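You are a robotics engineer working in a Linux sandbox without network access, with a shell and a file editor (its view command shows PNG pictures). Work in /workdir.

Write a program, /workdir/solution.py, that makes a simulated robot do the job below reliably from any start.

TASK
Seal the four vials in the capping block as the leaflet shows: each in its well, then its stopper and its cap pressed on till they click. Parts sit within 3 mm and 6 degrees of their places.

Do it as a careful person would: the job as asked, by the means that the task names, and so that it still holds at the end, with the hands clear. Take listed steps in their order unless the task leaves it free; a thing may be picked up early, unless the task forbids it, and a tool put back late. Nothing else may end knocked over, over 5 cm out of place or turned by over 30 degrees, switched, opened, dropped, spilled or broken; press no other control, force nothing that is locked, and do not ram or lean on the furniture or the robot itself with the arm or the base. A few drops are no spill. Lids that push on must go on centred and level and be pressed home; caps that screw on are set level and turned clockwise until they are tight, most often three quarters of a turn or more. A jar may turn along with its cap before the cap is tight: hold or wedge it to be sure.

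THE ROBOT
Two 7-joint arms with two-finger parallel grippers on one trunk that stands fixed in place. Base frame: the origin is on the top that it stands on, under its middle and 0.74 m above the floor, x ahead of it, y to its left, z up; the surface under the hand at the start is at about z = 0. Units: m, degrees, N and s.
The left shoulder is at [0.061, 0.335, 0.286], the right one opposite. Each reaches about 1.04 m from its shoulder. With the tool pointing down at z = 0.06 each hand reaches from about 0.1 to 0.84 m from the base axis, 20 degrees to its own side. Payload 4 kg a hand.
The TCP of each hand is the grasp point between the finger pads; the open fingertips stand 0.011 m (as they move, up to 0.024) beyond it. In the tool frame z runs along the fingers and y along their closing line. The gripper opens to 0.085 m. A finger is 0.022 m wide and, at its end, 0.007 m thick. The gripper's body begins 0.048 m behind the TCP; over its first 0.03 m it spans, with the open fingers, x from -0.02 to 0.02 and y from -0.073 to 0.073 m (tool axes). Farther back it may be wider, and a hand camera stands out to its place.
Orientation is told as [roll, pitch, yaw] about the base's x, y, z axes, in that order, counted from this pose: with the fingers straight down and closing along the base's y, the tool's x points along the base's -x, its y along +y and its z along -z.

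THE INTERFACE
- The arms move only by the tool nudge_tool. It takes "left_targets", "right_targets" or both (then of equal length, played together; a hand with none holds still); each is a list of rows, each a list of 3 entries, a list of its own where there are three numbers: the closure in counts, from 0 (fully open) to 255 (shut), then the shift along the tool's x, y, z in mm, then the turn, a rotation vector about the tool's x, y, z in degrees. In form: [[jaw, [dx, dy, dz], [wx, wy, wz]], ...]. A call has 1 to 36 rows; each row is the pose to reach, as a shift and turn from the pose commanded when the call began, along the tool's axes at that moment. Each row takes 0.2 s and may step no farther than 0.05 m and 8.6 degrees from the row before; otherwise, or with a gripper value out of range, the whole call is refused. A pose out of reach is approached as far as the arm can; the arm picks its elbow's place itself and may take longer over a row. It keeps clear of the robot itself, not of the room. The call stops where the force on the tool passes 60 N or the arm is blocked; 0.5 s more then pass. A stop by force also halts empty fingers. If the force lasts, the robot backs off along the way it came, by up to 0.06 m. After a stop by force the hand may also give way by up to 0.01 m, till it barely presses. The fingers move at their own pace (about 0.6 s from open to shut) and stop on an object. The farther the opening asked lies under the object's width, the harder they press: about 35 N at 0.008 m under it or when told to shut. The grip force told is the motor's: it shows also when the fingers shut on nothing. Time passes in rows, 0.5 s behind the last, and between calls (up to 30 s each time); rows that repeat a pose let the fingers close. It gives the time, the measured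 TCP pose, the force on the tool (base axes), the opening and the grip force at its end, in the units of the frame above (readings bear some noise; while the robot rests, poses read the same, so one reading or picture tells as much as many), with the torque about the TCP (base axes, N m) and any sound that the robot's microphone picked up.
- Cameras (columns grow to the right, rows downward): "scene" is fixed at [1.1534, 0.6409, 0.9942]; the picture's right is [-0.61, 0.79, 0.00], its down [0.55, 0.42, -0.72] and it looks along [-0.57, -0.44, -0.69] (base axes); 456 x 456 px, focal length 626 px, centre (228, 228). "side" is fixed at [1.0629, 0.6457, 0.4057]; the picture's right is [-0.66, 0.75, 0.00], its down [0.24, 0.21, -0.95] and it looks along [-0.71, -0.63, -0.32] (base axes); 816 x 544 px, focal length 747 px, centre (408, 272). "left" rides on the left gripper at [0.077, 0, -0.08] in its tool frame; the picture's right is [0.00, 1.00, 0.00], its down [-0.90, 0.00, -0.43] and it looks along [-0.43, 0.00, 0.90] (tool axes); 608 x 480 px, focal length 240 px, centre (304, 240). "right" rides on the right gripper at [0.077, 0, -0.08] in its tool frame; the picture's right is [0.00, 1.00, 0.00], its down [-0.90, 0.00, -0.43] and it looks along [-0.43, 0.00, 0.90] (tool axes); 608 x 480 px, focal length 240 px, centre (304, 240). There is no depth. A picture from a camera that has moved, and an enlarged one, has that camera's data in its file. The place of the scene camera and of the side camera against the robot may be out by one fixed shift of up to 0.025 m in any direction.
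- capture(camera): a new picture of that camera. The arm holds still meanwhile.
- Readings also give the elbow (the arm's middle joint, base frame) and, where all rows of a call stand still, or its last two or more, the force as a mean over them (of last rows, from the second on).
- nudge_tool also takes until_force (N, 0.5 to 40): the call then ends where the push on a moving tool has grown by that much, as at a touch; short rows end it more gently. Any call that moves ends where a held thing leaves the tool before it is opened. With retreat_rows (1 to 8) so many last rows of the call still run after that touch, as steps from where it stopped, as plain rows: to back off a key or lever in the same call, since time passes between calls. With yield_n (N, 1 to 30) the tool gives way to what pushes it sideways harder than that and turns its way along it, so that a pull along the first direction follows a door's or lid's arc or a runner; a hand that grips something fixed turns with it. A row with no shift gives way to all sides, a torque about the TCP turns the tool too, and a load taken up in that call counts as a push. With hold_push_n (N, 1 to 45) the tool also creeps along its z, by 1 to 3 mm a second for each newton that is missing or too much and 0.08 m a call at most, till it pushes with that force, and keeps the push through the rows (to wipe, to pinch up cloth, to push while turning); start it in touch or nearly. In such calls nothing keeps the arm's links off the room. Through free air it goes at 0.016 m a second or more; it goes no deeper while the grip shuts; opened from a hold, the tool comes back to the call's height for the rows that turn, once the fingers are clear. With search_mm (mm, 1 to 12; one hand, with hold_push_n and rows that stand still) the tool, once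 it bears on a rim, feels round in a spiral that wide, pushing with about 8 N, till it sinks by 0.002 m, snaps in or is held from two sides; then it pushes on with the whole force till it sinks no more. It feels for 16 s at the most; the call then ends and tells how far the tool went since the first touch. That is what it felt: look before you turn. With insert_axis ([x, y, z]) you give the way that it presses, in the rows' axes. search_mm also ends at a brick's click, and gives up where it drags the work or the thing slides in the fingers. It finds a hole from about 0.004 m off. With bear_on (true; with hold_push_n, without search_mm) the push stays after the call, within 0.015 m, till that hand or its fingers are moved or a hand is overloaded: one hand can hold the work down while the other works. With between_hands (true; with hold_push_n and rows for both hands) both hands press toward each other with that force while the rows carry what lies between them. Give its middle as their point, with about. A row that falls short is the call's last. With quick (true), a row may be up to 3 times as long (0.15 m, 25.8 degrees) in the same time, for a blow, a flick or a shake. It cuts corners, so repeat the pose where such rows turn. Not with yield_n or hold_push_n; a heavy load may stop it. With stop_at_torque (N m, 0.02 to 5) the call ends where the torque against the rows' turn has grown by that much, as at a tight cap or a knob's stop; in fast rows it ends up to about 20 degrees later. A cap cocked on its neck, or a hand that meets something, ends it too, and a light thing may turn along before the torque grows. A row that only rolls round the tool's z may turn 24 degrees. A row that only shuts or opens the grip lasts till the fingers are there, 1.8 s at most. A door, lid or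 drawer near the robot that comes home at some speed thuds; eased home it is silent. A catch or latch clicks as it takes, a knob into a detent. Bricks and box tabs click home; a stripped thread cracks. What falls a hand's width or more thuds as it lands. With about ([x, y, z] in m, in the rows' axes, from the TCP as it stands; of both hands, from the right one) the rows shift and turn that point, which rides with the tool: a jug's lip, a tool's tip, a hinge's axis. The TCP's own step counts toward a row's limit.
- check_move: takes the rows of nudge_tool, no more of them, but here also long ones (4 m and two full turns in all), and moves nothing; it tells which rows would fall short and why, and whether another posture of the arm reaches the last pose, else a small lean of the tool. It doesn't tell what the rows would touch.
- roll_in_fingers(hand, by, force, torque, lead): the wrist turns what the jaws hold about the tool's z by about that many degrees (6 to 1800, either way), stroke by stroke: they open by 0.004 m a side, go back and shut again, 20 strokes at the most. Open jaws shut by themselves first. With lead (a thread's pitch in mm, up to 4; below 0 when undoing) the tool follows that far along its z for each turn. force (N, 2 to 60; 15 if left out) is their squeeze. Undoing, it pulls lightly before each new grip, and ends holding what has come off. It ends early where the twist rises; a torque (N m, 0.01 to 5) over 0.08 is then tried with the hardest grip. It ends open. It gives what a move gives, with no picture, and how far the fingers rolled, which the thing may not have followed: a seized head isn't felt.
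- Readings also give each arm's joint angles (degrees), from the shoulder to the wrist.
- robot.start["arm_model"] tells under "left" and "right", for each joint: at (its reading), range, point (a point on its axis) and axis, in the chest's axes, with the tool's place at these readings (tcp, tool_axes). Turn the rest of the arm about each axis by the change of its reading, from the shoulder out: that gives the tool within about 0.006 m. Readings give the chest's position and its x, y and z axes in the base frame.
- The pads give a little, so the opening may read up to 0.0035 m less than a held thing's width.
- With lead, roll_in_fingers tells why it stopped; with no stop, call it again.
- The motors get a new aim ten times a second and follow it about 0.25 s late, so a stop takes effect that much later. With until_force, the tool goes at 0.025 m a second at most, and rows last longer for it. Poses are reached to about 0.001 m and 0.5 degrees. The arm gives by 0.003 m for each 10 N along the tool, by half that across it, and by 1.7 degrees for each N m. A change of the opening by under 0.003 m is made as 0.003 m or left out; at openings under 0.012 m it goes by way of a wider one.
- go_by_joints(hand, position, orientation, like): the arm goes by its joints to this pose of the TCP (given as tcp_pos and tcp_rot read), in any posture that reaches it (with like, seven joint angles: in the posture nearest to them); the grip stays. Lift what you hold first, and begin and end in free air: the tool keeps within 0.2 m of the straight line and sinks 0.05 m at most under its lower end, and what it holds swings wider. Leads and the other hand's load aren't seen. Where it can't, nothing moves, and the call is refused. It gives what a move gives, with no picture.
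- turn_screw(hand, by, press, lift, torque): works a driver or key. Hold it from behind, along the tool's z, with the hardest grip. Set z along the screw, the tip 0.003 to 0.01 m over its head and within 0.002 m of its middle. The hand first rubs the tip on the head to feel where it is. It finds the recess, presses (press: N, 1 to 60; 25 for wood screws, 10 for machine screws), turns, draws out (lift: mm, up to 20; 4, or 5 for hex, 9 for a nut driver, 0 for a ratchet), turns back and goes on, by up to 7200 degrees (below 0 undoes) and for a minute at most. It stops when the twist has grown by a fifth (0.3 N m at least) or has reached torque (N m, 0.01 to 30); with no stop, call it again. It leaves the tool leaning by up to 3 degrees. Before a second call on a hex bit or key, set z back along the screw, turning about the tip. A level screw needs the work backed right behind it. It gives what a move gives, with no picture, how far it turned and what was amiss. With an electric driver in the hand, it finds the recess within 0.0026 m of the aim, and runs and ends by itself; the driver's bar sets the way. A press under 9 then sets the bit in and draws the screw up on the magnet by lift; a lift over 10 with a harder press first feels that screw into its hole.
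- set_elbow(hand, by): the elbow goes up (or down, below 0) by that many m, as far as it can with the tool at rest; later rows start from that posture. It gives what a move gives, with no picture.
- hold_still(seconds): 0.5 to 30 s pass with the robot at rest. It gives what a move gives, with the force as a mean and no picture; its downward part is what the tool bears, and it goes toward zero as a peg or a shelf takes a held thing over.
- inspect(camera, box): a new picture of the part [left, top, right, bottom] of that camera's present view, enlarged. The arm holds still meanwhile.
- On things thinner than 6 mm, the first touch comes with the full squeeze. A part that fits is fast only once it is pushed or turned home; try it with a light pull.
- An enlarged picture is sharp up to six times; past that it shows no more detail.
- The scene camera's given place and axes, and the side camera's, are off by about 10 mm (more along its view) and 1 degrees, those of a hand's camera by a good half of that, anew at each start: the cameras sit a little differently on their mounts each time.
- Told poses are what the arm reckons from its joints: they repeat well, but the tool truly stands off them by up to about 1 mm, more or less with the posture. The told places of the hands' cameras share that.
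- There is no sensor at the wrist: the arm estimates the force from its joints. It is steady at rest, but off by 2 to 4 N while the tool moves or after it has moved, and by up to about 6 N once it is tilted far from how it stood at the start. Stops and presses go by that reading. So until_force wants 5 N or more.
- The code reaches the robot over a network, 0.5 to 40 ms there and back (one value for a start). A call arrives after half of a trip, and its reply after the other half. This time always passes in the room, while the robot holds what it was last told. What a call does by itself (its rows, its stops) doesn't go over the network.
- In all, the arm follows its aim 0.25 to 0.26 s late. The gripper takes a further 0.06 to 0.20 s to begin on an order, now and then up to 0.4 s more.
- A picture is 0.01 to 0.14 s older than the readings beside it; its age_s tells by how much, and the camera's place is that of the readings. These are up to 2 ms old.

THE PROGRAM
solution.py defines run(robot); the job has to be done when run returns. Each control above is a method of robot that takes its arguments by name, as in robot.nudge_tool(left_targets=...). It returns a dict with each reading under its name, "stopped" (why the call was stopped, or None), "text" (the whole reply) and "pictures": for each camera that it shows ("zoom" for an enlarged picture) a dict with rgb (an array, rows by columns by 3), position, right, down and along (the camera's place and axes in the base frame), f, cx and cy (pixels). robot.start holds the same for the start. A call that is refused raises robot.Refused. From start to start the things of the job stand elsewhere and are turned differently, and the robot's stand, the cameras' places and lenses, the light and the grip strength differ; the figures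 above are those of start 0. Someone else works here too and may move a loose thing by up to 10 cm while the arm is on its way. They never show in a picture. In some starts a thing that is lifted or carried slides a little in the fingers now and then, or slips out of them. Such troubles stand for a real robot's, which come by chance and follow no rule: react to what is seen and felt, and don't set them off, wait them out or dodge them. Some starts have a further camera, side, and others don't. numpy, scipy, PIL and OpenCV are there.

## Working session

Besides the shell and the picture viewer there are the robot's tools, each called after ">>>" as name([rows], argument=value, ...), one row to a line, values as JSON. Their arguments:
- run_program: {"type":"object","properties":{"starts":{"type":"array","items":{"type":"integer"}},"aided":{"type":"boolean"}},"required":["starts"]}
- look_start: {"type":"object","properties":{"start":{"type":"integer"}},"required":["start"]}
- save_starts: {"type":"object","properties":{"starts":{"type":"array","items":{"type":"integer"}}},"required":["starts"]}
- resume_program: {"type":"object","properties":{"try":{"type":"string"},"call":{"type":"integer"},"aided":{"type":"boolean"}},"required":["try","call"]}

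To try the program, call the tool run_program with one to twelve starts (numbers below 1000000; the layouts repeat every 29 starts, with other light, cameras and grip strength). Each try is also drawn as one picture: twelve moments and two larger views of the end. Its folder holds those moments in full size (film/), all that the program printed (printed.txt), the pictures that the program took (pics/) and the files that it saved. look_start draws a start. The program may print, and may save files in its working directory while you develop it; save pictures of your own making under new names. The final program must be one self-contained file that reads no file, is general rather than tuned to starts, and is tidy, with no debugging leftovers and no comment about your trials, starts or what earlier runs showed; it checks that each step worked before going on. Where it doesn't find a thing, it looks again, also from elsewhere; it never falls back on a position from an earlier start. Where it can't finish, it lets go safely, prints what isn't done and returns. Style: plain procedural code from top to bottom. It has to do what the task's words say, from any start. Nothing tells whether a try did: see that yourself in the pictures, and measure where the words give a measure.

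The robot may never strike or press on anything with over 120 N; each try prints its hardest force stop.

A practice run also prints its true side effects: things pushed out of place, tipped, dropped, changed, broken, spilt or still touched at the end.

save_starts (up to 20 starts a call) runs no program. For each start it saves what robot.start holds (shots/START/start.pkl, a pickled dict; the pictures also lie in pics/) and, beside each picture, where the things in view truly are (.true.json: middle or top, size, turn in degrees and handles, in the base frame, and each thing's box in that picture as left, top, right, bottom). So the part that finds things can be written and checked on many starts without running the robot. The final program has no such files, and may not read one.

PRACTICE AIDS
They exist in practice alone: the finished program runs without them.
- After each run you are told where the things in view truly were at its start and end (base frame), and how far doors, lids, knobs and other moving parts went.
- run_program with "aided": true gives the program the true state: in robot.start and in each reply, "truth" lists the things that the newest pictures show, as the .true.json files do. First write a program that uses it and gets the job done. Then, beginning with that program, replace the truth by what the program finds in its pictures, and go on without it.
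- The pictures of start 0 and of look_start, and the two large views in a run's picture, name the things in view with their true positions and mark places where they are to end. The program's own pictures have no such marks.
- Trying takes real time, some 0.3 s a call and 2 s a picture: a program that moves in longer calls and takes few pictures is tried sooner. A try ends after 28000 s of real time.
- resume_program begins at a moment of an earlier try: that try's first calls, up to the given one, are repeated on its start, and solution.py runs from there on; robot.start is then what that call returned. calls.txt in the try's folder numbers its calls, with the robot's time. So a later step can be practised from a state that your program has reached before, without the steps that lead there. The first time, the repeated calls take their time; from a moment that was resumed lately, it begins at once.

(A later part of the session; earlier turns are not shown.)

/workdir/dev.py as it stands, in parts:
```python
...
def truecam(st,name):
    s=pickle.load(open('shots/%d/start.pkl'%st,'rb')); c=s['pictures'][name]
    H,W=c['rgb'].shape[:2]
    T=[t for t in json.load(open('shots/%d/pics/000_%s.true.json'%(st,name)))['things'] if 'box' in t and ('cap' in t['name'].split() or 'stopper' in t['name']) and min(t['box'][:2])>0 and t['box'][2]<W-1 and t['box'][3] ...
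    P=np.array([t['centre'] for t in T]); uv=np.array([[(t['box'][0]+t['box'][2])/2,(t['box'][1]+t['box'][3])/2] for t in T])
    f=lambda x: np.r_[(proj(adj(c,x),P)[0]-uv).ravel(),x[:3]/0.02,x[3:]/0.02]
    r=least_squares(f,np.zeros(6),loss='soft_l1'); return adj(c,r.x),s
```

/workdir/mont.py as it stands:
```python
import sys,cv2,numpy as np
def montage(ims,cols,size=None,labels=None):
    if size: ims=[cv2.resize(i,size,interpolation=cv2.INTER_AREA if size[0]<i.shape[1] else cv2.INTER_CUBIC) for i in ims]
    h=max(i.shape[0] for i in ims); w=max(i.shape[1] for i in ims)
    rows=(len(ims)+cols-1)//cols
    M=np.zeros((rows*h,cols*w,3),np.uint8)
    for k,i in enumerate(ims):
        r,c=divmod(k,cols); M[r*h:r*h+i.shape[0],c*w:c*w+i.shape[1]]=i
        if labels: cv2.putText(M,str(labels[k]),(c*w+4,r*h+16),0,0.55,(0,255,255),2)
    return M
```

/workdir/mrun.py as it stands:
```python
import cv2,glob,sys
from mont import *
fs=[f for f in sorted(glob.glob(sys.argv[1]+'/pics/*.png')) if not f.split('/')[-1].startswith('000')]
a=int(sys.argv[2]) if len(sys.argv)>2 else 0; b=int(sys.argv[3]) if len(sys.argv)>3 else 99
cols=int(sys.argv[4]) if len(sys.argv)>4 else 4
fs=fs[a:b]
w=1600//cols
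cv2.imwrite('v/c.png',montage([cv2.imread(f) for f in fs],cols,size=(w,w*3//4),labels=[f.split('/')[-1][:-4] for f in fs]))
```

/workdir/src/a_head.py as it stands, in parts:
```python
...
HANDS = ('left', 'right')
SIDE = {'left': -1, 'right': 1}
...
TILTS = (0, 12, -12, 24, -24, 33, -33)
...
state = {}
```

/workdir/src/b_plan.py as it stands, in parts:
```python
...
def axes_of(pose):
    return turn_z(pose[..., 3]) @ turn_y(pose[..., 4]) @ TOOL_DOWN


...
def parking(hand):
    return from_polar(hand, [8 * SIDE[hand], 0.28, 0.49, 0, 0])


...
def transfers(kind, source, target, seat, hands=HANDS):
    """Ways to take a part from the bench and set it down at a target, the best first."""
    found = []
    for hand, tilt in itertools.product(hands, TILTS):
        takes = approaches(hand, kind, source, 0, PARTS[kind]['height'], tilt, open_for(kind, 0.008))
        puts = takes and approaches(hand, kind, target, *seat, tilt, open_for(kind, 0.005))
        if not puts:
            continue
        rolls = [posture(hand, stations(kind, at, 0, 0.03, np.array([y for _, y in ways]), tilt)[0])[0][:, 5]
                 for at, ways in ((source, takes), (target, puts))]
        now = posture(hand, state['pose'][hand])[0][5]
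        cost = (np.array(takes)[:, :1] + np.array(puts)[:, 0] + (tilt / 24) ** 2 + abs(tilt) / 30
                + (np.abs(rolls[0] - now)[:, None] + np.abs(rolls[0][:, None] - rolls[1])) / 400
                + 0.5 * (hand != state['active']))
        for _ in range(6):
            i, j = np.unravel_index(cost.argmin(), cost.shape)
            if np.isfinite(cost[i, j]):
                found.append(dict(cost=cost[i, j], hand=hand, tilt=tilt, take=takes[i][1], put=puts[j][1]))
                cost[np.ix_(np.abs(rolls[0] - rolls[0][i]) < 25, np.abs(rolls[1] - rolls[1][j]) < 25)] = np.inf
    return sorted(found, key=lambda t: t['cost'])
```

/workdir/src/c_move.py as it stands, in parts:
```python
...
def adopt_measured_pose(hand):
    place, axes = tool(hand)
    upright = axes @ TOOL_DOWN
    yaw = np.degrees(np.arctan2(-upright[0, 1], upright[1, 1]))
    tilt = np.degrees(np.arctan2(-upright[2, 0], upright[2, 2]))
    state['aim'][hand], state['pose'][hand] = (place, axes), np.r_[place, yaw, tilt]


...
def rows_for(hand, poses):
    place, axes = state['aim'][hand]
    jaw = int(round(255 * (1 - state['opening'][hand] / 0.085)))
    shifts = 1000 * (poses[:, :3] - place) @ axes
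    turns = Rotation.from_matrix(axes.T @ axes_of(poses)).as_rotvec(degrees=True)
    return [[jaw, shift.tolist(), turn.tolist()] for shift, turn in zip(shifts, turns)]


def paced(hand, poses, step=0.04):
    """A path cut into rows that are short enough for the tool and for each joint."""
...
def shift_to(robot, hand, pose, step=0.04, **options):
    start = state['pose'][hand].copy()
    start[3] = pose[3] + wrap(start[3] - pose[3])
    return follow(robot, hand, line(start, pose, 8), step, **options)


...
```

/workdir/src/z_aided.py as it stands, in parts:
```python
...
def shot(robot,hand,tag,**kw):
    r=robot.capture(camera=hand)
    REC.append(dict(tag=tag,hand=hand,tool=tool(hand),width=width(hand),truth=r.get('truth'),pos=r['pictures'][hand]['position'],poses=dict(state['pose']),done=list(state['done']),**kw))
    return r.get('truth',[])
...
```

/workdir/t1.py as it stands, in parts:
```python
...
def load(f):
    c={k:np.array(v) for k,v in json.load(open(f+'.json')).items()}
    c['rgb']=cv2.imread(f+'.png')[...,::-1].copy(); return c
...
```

```bash
cd /workdir; grep -v '^   check\|^PLAN' runs/013_start26/printed.txt | cut -c1-220 | head -60; grep -m12 'check\|PLAN' runs/013_start26/printed.txt | cut -c1-220
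```

```text
   1.2 l n3  -> [ 0.443  0.124  0.35   0.1   -0.1  ] err [-0.5  0.3  0.6] [-0.1 -0.1 -0.1] F[-1.8, 0.0, -1.1] w0.0000 g25 elb0.064 q[  4  20 -36  78  12  86 141]   
   2.6 r n2  -> [ 0.471 -0.27   0.35   0.    -0.1  ] err [-0.2  0.1  0.3] [-0.1 -0.1 -0. ] F[0.6, 0.1, 1.3] w0.0000 g27 elb0.195 q[-38  35 -84  81  35  94 138]   
   4.2 l n4  -> [0.347 0.214 0.35  8.    0.   ] err [-0.   0.4  0.5] [ 0.1 -0.3  0.1] F[0.4, -0.2, -0.9] w0.0000 g26 elb0.006 q[-10   1 -32  98   0  81 150]   
   5.9 r n4  -> [  0.347  -0.214   0.35  352.      0.   ] err [ 0.1  0.3 -0.5] [-0.2 -0.2 -0.2] F[0.3, 0.4, 1.2] w0.0000 g28 elb0.149 q[-51  21 -97  97  21  86 123]   
   elbow [ 0.0593 -0.3303  0.7066] [0.0792, -0.37, 0.7041] [-50.7, 6.8, -78.9, 97.1, 6.7, 81.7, 142.8] 7.5 (np.float64(0.000513703073248726), np.float64(0.17315466812084798))
   8.2 l n1  -> [0.347 0.214 0.35  8.    0.   ] err [0.3 0.  0.1] [ 0.2 -0.1  0. ] F[-0.3, -0.3, -0.1] w0.0000 g25 elb0.007 q[-10   1 -32  98   1  81 150]   
  10.6 l n9  -> [ 0.347  0.214  0.35  68.     0.   ] err [ 0.1  0.  -0.2] [ 0.2  0.  -0.1] F[-0.5, -0.1, 1.0] w0.0000 g26 elb0.007 q[ -9   1 -31  98   1  81  90]   
  13.0 l n9  -> [  0.347   0.214   0.35  128.      0.   ] err [0.1 0.1 0.3] [-0.4 -0.  -0. ] F[-2.5, -0.9, -0.1] w0.0000 g26 elb0.006 q[ -7   1 -29  98   0  81  30]   
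  15.4 l n9  -> [  0.347   0.214   0.35  188.      0.   ] err [-0.1  0.7 -0.1] [-0.1  0.3  0.1] F[-1.7, 0.6, 0.5] w0.0000 g26 elb0.006 q[ -6   1 -28  98   0  82 -30]   
  17.8 l n9  -> [  0.347   0.214   0.35  248.      0.   ] err [-0.4  0.2 -0.5] [-0.  -0.1 -0.1] F[-1.6, 0.2, 0.7] w0.0000 g26 elb0.006 q[ -4   1 -26  98   0  81 -90]   
  20.2 l n9  -> [  0.347   0.214   0.35  308.      0.   ] err [-0.  -0.2 -0.3] [ 0.  -0.2  0.1] F[-1.2, 0.3, -0.5] w0.0000 g26 elb0.006 q[  -3    0  -25   98    0   81 -150]   
  20.9 r n1  -> [  0.347  -0.214   0.35  352.      0.   ] err [ 0.3  0.3 -0.4] [-0.1  0.1 -0.1] F[0.3, 0.5, 0.4] w0.0000 g27 elb0.046 q[-51   7 -79  97   7  82 143]   
  23.3 r n9  -> [  0.347  -0.214   0.35  292.      0.   ] err [-0.   0.1  0. ] [0.  0.2 0.1] F[-0.6, -0.5, 0.7] w0.0000 g28 elb0.023 q[-42   4 -66  97   3  82  87]   
  25.7 r n9  -> [  0.347  -0.214   0.35  232.      0.   ] err [-0.   0.3 -0.2] [-0.2  0.   0. ] F[-0.8, -0.4, 1.2] w0.0000 g28 elb0.016 q[-36   3 -59  97   2  82  28]   
  28.1 r n9  -> [  0.347  -0.214   0.35  172.      0.   ] err [ 0.1  0.1 -0.5] [0.1 0.2 0.1] F[0.0, 0.6, 1.3] w0.0000 g28 elb0.013 q[-31   2 -54  98   2  81 -31]   
  30.5 r n9  -> [  0.347  -0.214   0.35  112.      0.   ] err [0.4 0.3 0.1] [ 0.1  0.1 -0.1] F[-0.2, 0.4, 0.2] w0.0000 g28 elb0.012 q[-27   2 -50  97   1  82 -91]   
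  32.9 r n9  -> [ 0.347 -0.214  0.35  52.     0.   ] err [ 0.3  0.2 -0.2] [-0.  -0.2 -0. ] F[0.0, 0.8, 0.9] w0.0000 g28 elb0.009 q[ -23    1  -46   98    1   81 -151]   
12 parts [  0.2    -0.025 -90.   ]
  40.3 r n19  -> [  0.337  -0.291   0.49  188.      0.   ] err [-0.4  0.1  0.4] [ 0.1 -0.1 -0.1] F[0.8, 1.0, 0.4] w0.0000 g28 elb0.009 q[-32  -2 -36  75  -2 107   3]   
  43.1 l n9  -> [  0.2    -0.025   0.21  246.523   0.   ] err [ 0.1  0.2 -0.2] [ 0.1  0.1 -0.1] F[-2.5, 1.6, -0.2] w0.0000 g26 elb0.099 q[  34   23  -47  105   19   60 -154]   
   elbow [0.1031 0.2207 0.6899] [0.1219, 0.2281, 0.6891] [61.6, 16.6, -8.5, 106.3, 2.8, 57.3, -137.6] 45.2 (np.float64(0.00014142135623733808), np.float64(0.12260010790707943))
  48.4 l n13  -> [  0.2    -0.025   0.21  156.523   0.   ] err [-0.1  0.6  0. ] [-0.1  0.  -0. ] F[-1.7, 0.4, 0.0] w0.0000 g26 elb0.051 q[ 48  18 -26 106   9  58 -54]   
  51.7 l n13  -> [ 0.2   -0.025  0.21  66.523  0.   ] err [ 0.6  0.3 -0.2] [ 0.1 -0.2  0.1] F[0.4, 1.0, -0.9] w0.0000 g26 elb0.099 q[ 34  23 -47 105  19  60  25]   
   elbow [0.1031 0.2207 0.6899] [0.1729, 0.2429, 0.6822] [40.3, 20.4, -37.1, 105.6, 14.4, 58.8, 30.1] 52.9 (np.float64(0.00014142135623731848), np.float64(0.22680330922731345))
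  56.1 l n13  -> [  0.2    -0.025   0.21  -23.477   0.   ] err [0.1 0.  0.3] [-0.1  0.  -0.2] F[0.0, -0.3, -0.1] w0.0000 g26 elb0.139 q[ 26  28 -60 105  27  63 108]   
   elbow [0.1031 0.2207 0.6899] [0.15, 0.2369, 0.6859] [48.4, 18.2, -25.5, 106.0, 9.1, 57.7, 125.9] 58.0 (np.float64(0.0001732050807569047), np.float64(0.15821119632722144))
GAVE UP the left arm found no way to its parking place
PLAN clear vial [0.32  0.163] 3 left 0 -67.5 -105.0 1.0
   check left hand would fall short: row 17, 18, 19, 20, 21, 22, 23 (row 17: joint 6, 7 at its end (1 is at the shoulder); short by 0.002 m and 66.0 degrees; another posture of the arm reaches the last pose)
   check left hand would fall short: row 17, 18, 19, 20, 21, 22, 23 (row 17: joint 6, 7 at its end (1 is at the shoulder); short by 0.002 m and 71.0 degrees; another posture of the arm reaches the last pose)
   check left hand would fall short: row 17, 18, 19, 20, 21, 22 (row 17: joint 6, 7 at its end (1 is at the shoulder); short by 0.002 m and 56.0 degrees; another posture of the arm reaches the last pose)
PLAN clear vial [0.347 0.283] 3 left 0 -37.5 -97.5 1.1
   check left hand would fall short: row 16, 17, 18, 19, 20, 21, 22 (row 16: joint 6, 7 at its end (1 is at the shoulder); short by 0.003 m and 63.0 degrees; another posture of the arm reaches the last pose)
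   check left hand would fall short: row 16, 17, 18, 19, 20, 21 (row 16: joint 6, 7 at its end (1 is at the shoulder); short by 0.003 m and 53.0 degrees; another posture of the arm reaches the last pose)
   check left hand would fall short: row 16, 17, 18, 19, 20, 21, 22, 23 (row 16: joint 6, 7 at its end (1 is at the shoulder); short by 0.002 m and 81.0 degrees; another posture of the arm reaches the last pos
PLAN clear vial [0.32  0.163] 3 left 0 -90.0 -135.0 1.1
   check left hand would fall short: row 18, 19, 20, 21, 22, 23, 24 (row 18: joint 6, 7 at its end (1 is at the shoulder); short by 0.002 m and 67.0 degrees; another posture of the arm reaches the last pose)
   check left hand would fall short: row 18, 19, 20, 21, 22, 23, 24, 25 (row 18: joint 6, 7 at its end (1 is at the shoulder); short by 0.002 m and 71.0 degrees; another posture of the arm reaches the last pos
   check left hand would fall short: row 18, 19, 20, 21, 22, 23 (row 18: joint 6, 7 at its end (1 is at the shoulder); short by 0.002 m and 57.0 degrees; another posture of the arm reaches the last pose)
```

```bash
cd /workdir && python - <<'E'
s=open('src/c_move.py').read()
s=s.replace("""    turns = Rotation.from_matrix(axes.T @ axes_of(poses)).as_rotvec(degrees=True)
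""","""    turns = Rotation.from_matrix(axes.T @ axes_of(poses)).as_rotvec(degrees=True)
    for k in range(1, len(turns)):
        if np.linalg.norm(turns[k] - turns[k - 1]) > 180:
            turns[k] *= 1 - 360 / np.linalg.norm(turns[k])
""")
open('src/c_move.py','w').write(s)
import pickle
for n in (0,1,3,6,16,17,24,27,12,29,30):
    st=pickle.load(open('shots/%d/start.pkl'%n,'rb')); print(n,st['right_elbow'],st['right_joint angles'])
E
cat > src/z_wall.py <<'E'
def job(robot):
    state.update(reading=robot.start,aim={},pose={},opening={h:0.085 for h in HANDS},load={h:None for h in HANDS},block=None,parts=[],done=[0]*4,active=None)
    for h in HANDS: adopt_measured_pose(h)
    h='right'; state['opening'][h]=0
    for z in (0.33,0.45):
        shift_to(robot,h,np.array([0.40,-0.1,z,0,0]))
        shift_to(robot,h,np.array([0.40,-0.26,z,0,0]))
        shot(robot,h,'w')
        shift_to(robot,h,np.array([0.40,-0.62,z,0,0]),0.02,until_force=7)
        shot(robot,h,'w'); robot.capture(camera='side')
E
cat src/a_head.py src/b_plan.py src/c_move.py src/z_aided.py src/z_wall.py > solution.py
```

```text
0 [0.161, -0.2708, 0.6901] [33.1, 16.3, -11.0, 89.6, 3.2, 74.4, 135.5]
1 [0.2462, -0.265, 0.6582] [21.0, 28.2, -21.5, 83.2, 10.7, 70.5, 136.2]
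3 [0.2248, -0.332, 0.673] [1.7, 23.6, -37.0, 92.1, 15.0, 69.4, 138.3]
6 [0.1661, -0.2469, 0.6849] [40.5, 18.7, -3.8, 88.5, 1.3, 73.0, 135.8]
16 [0.219, -0.2839, 0.6731] [18.1, 23.4, -22.1, 77.5, 8.7, 80.6, 140.1]
17 [0.1622, -0.2621, 0.688] [36.0, 17.1, -8.0, 89.9, 2.5, 73.1, 135.7]
24 [0.2099, -0.281, 0.6761] [20.1, 22.2, -18.5, 74.5, 6.9, 84.4, 142.1]
27 [0.299, -0.289, 0.6301] [11.1, 35.5, -28.4, 70.8, 16.5, 77.6, 141.5]
12 [0.1761, -0.2149, 0.6739] [46.7, 22.8, -1.2, 80.3, 0.5, 76.9, 132.1]
29 [0.1579, -0.245, 0.686] [43.1, 17.9, -1.4, 79.5, 0.4, 82.6, 135.5]
30 [0.1508, -0.2902, 0.695] [27.2, 13.8, -15.8, 88.8, 3.8, 78.0, 136.6]
```

>>> run_program(starts=[0], aided=true)

```text
start 0: the program ran to its end; ended at 37 s after 12 calls; force stops 0; side effects: none; picture: runs/014_start0/film.png
truly, at the start (base frame, m): vial capping block middle [0.375, 0.1, 0.013], turned -180.0 degrees; large clear vial middle [0.501, -0.038, 0.044], turned 48.0 degrees; small amber vial middle [0.576, 0.259, 0.035], turned 58.0 degrees; small amber vial middle [0.699, 0.227, 0.035], turned 179.0 degrees; large clear vial middle [0.713, -0.037, 0.044], turned -5.0 degrees; orange vial stopper middle [0.517, 0.18, 0.006], turned 51.0 degrees; blue vial cap middle [0.27, -0.052, 0.007], turned -53.0 degrees; black vial stopper middle [0.134, -0.035, 0.006], turned 95.0 degrees; red vial cap middle [0.27, 0.203, 0.007], turned 113.0 degrees; black vial stopper middle [0.073, 0.067, 0.006], turned -173.0 degrees; red vial cap middle [0.184, 0.105, 0.007], turned 78.0 degrees; orange vial stopper middle [0.012, -0.083, 0.006], turned 58.0 degrees; blue vial cap middle [0.406, 0.195, 0.007], turned -58.0 degrees; vial sealing leaflet middle [0.39, -0.241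, 0.133], turned -174.0 degrees
truly, at the end (base frame, m): vial capping block middle [0.375, 0.1, 0.013], turned -180.0 degrees; large clear vial middle [0.501, -0.038, 0.044], turned 48.0 degrees; small amber vial middle [0.576, 0.259, 0.035], turned 58.0 degrees; small amber vial middle [0.699, 0.227, 0.035], turned 179.0 degrees; large clear vial middle [0.713, -0.037, 0.044], turned -5.0 degrees; orange vial stopper middle [0.517, 0.18, 0.006], turned 51.0 degrees; blue vial cap middle [0.27, -0.052, 0.007], turned -53.0 degrees; black vial stopper middle [0.134, -0.035, 0.006], turned 95.0 degrees; red vial cap middle [0.27, 0.203, 0.007], turned 113.0 degrees; black vial stopper middle [0.073, 0.067, 0.006], turned -173.0 degrees; red vial cap middle [0.184, 0.105, 0.007], turned 78.0 degrees; orange vial stopper middle [0.012, -0.083, 0.006], turned 58.0 degrees; blue vial cap middle [0.406, 0.195, 0.007], turned -58.0 degrees
   1.0 r n2  -> [ 0.4  -0.1   0.33  0.    0.  ] err [ 0.1 -0.6 -0.1] [0.1 0.  0. ] F[0.4, 0.9, 1.0] w0.0000 g28 elb0.018 q[ 27  14  -9  86   2  80 144]   
   3.3 r n5  -> [ 0.4  -0.26  0.33  0.    0.  ] err [0.6 0.2 0.1] [ 0.  -0.1  0.1] F[0.1, 0.6, 0.2] w0.0000 g28 elb0.007 q[  9   6  -2  96   0  78 168]   
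  19.0 r n19 {'until_force': 7} -> [ 0.4  -0.62  0.33  0.    0.  ] err [ 0.4 -0.1  0. ] [ 0.  -0.1  0. ] F[-0.3, 1.4, -0.4] w0.0000 g28 elb0.270 q[-81  50 -98  78  52 104 176]   
  22.5 r n14  -> [ 0.4  -0.1   0.45  0.    0.  ] err [-0.1  0.3  0.2] [-0.1  0.   0. ] F[-0.1, -0.2, 1.9] w0.0000 g28 elb0.144 q[ -5  29 -77  62  30 108 120]   
  24.0 r n5  -> [ 0.4  -0.26  0.45  0.    0.  ] err [-0.1 -1.2  0.1] [ 0.2 -0.1  0.1] F[-1.3, -0.1, 0.9] w0.0000 g28 elb0.162 q[-45  25 -93  74  26 106 140]   
  36.9 r n19 {'until_force': 7} -> [ 0.4  -0.62  0.45  0.    0.  ] err [-0.4 54.  -0.9] [ 0.  -0.1  0. ] F[-0.7, 0.9, 1.1] w0.0000 g28 elb0.188 q[ -74   40 -100   62   46  117  176]   OUT
```

```bash
cd /workdir && python mrun.py runs/014_start0 0 6 3
```

```text
(no output)
```

View /workdir/v/c.png

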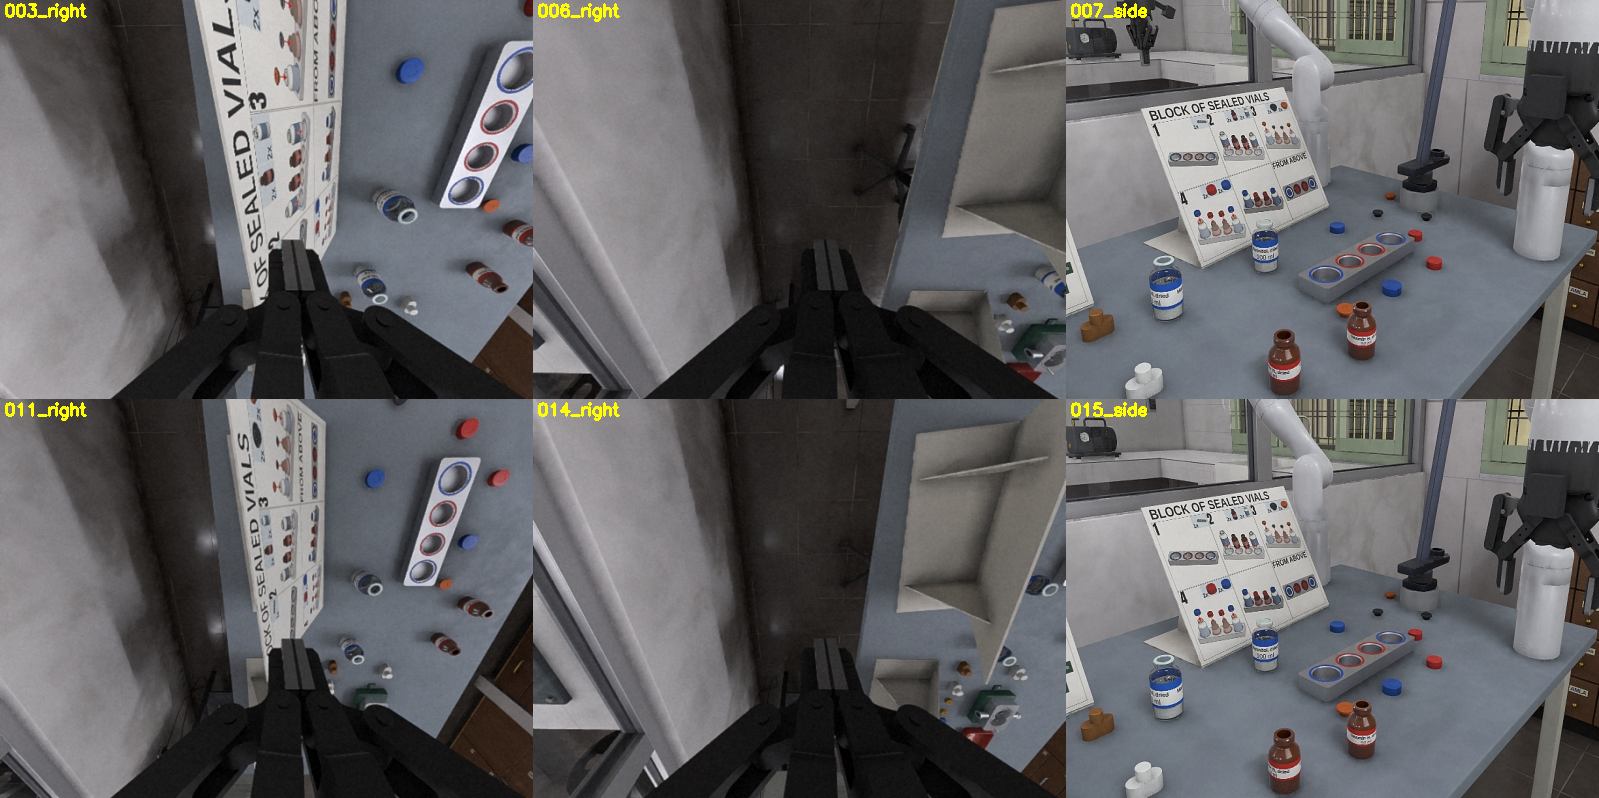

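```bash
cd /workdir && python - <<'E'
s=open('src/b_plan.py').read()
s=s.replace("[8 * SIDE[hand], 0.28, 0.49, 0, 0]","[-50 * SIDE[hand], 0.28, 0.44, 0, 0]")
s=s.replace("""    for hand, tilt in itertools.product(hands, TILTS):
""","""    for tilt, hand in itertools.product(TILTS, hands):
        leaning = (tilt / 24) ** 2 + abs(tilt) / 30
        if found and leaning > min(t['cost'] for t in found) - 0.3:
            break
""")
s=s.replace("np.array(puts)[:, 0] + (tilt / 24) ** 2 + abs(tilt) / 30","np.array(puts)[:, 0] + leaning")
open('src/b_plan.py','w').write(s)
E
cat src/a_head.py src/b_plan.py src/c_move.py src/z_aided.py > solution.py
```

```text
(no output)
```

>>> run_program(starts=[26], aided=true)

```text
start 26: the program ran to its end; ended at 206 s after 192 calls; force stops 0; side effects: none; picture: runs/015_start26/film.png
truly, at the start (base frame, m): vial capping block middle [0.2, -0.025, 0.013], turned -90.0 degrees; large clear vial middle [0.32, 0.163, 0.044], turned -138.0 degrees; small amber vial middle [0.198, 0.243, 0.035], turned -164.0 degrees; small amber vial middle [0.14, 0.17, 0.035], turned 141.0 degrees; large clear vial middle [0.347, 0.283, 0.044], turned -65.0 degrees; orange vial stopper middle [0.105, 0.076, 0.006], turned -84.0 degrees; blue vial cap middle [0.336, -0.131, 0.007], turned -40.0 degrees; black vial stopper middle [0.273, 0.311, 0.006], turned 120.0 degrees; red vial cap middle [0.384, 0.012, 0.007], turned 37.0 degrees; black vial stopper middle [0.126, -0.18, 0.006], turned -68.0 degrees; red vial cap middle [0.054, -0.091, 0.007], turned 159.0 degrees; orange vial stopper middle [0.31, -0.039, 0.006], turned 145.0 degrees; blue vial cap middle [0.288, 0.035, 0.007], turned -155.0 degrees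; vial sealing leaflet middle [0.536, -0.052, 0.133], turned -92.0 degrees; cracked brown pump rotor middle [0.37, 0.415, 0.018], turned -90.0 degrees
truly, at the end (base frame, m): vial capping block middle [0.2, -0.025, 0.013], turned -90.0 degrees; large clear vial middle [0.2, 0.077, 0.05], turned -130.0 degrees; small amber vial middle [0.201, 0.009, 0.041], turned -171.0 degrees; small amber vial middle [0.201, -0.06, 0.041], turned 125.0 degrees; large clear vial middle [0.2, -0.127, 0.05], turned -125.0 degrees; orange vial stopper middle [0.105, 0.076, 0.006], turned -84.0 degrees; blue vial cap middle [0.336, -0.131, 0.007], turned -40.0 degrees; black vial stopper middle [0.297, 0.254, 0.006], turned 112.0 degrees; red vial cap middle [0.384, 0.012, 0.007], turned 37.0 degrees; black vial stopper middle [0.201, -0.06, 0.074], turned -76.0 degrees; red vial cap middle [0.054, -0.091, 0.007], turned 159.0 degrees; orange vial stopper middle [0.2, -0.127, 0.092], turned 129.0 degrees; blue vial cap middle [0.288, 0.035, 0.007], turned -155.0 degrees; vial sealing leaflet middle [0.536, -0.052, 0.133], turned -92.0 degrees; white pump rotor middle [0.2, 0.43, 0.018], turned -90.0 degrees; white pump rotor middle [0.37, 0.505, 0.018], turned -90.0 degrees
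0.7 0.2] [-0.1  0.  -0.2] F[-1.9, 1.7, -1.1] w0.0000 g26 elb0.022 q[ 65  27  -6 107   4  46 -51]   
 179.2 l n1  -> [  0.201  -0.06    0.109 157.5     0.   ] err [-0.2  0.8 -0.3] [ 0.   0.  -0.3] F[0.4, 0.4, -0.3] w0.0000 g26 elb0.023 q[ 66  30  -6 109   4  42 -51]   
 181.2 l n12 {'until_force': 28} -> [  0.201  -0.06    0.075 157.5     0.   ] err [ 0.   0.2 29.3] [-0.1  0.  -0.2] F[-1.9, 1.1, 0.7] w0.0000 g26 elb0.033 q[ 66  30  -6 109   5  41 -52] stopped in row 7 (left hand): the force on the tool changed by as much as was asked; the commanded pose now lies on the row's line, as far along as the tool got snap 
 182.4 l n3  -> [  0.201  -0.06    0.145 157.5     0.   ] err [ 0.6  0.6 -0.1] [-0.1  0.  -0.2] F[-1.2, 0.7, -1.4] w0.0000 g26 elb0.022 q[ 65  26  -7 106   4  48 -51]   
   pressed [ 1. -1.] [0.068, 0.08] 0
PLAN black stopper [0.273 0.311] 1 right 0 -105.0 -112.5 0.8
 188.3 l n20  -> [  0.24    0.544   0.44  230.      0.   ] err [ 0.5 -0.1  0.1] [-0.1 -0.2  0.2] F[-0.5, -1.0, -0.4] w0.0000 g26 elb0.048 q[ 3 -8 45 87  6 98 -8]   
 193.2 r n17  -> [  0.238  -0.017   0.35  243.443   0.   ] err [ 2.5 -1.5  0.2] [ 0.1  0.3 -0.5] F[-0.4, 0.7, -0.1] w0.0437 g0 elb0.003 q[70  6 12 92 -2 82  5]   
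 197.7 r n16  -> [  0.27    0.301   0.092 255.      0.   ] err [ 3.8 -0.2  0. ] [-0.1  0.  -0.4] F[0.3, 1.0, 0.0] w0.0437 g0 elb0.005 q[73 60  6 47 -6 73  6]   
 198.7 r n2  -> [   0.273    0.311    0.046 -105.       0.   ] err [ 4.  -0.2  0.8] [-0.1  0.  -0.4] F[0.2, 1.2, 1.4] w0.0437 g0 elb0.005 q[73 65  6 45 -6 70  6]   
 200.3 r n2  -> [   0.273    0.311    0.03  -105.       0.   ] err [ 3.8 -0.9  1.2] [ 0.   0.  -0.4] F[0.0, 1.8, 0.6] w0.0437 g0 elb0.004 q[73 66  6 46 -6 68  6]   
 201.5 r n1  -> [   0.273    0.311    0.03  -105.       0.   ] err [ 3.8 -0.9  1.2] [ 0.   0.  -0.4] F[0.0, 1.9, 0.4] w0.0195 g0 elb0.004 q[73 66  6 46 -6 68  6]   
   foot [-0.1414  0.     31.    ] [-0.      0.     29.7911]
   in hand [-48.6  34.4   0. ] tilt 0
 202.3 r n1  -> [   0.273    0.311    0.046 -105.       0.   ] err [ 4.2 -1.1  0.1] [-0.1  0.  -0.4] F[-0.4, 1.7, 0.4] w0.0195 g0 elb0.004 q[73 65  6 46 -5 70  6]   
 205.9 r n14  -> [  0.196  -0.      0.156 247.5     0.   ] err [ 2.  -0.6  0.4] [ 0.1  0.2 -0.5] F[-0.6, 0.5, -0.2] w0.0195 g0 elb0.008 q[ 73  18   8 116  -4  46   4]   
   in hand [-53.3  26.   57.3] tilt 0
LOST {'name': 'black vial stopper', 'centre': [0.201, -0.06, 0.074], 'size': [0.027, 0.027, 0.012], 'yaw': -76.0, 'tilt': 0, 'foot_top_z': [0.068, 0.08]}
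```

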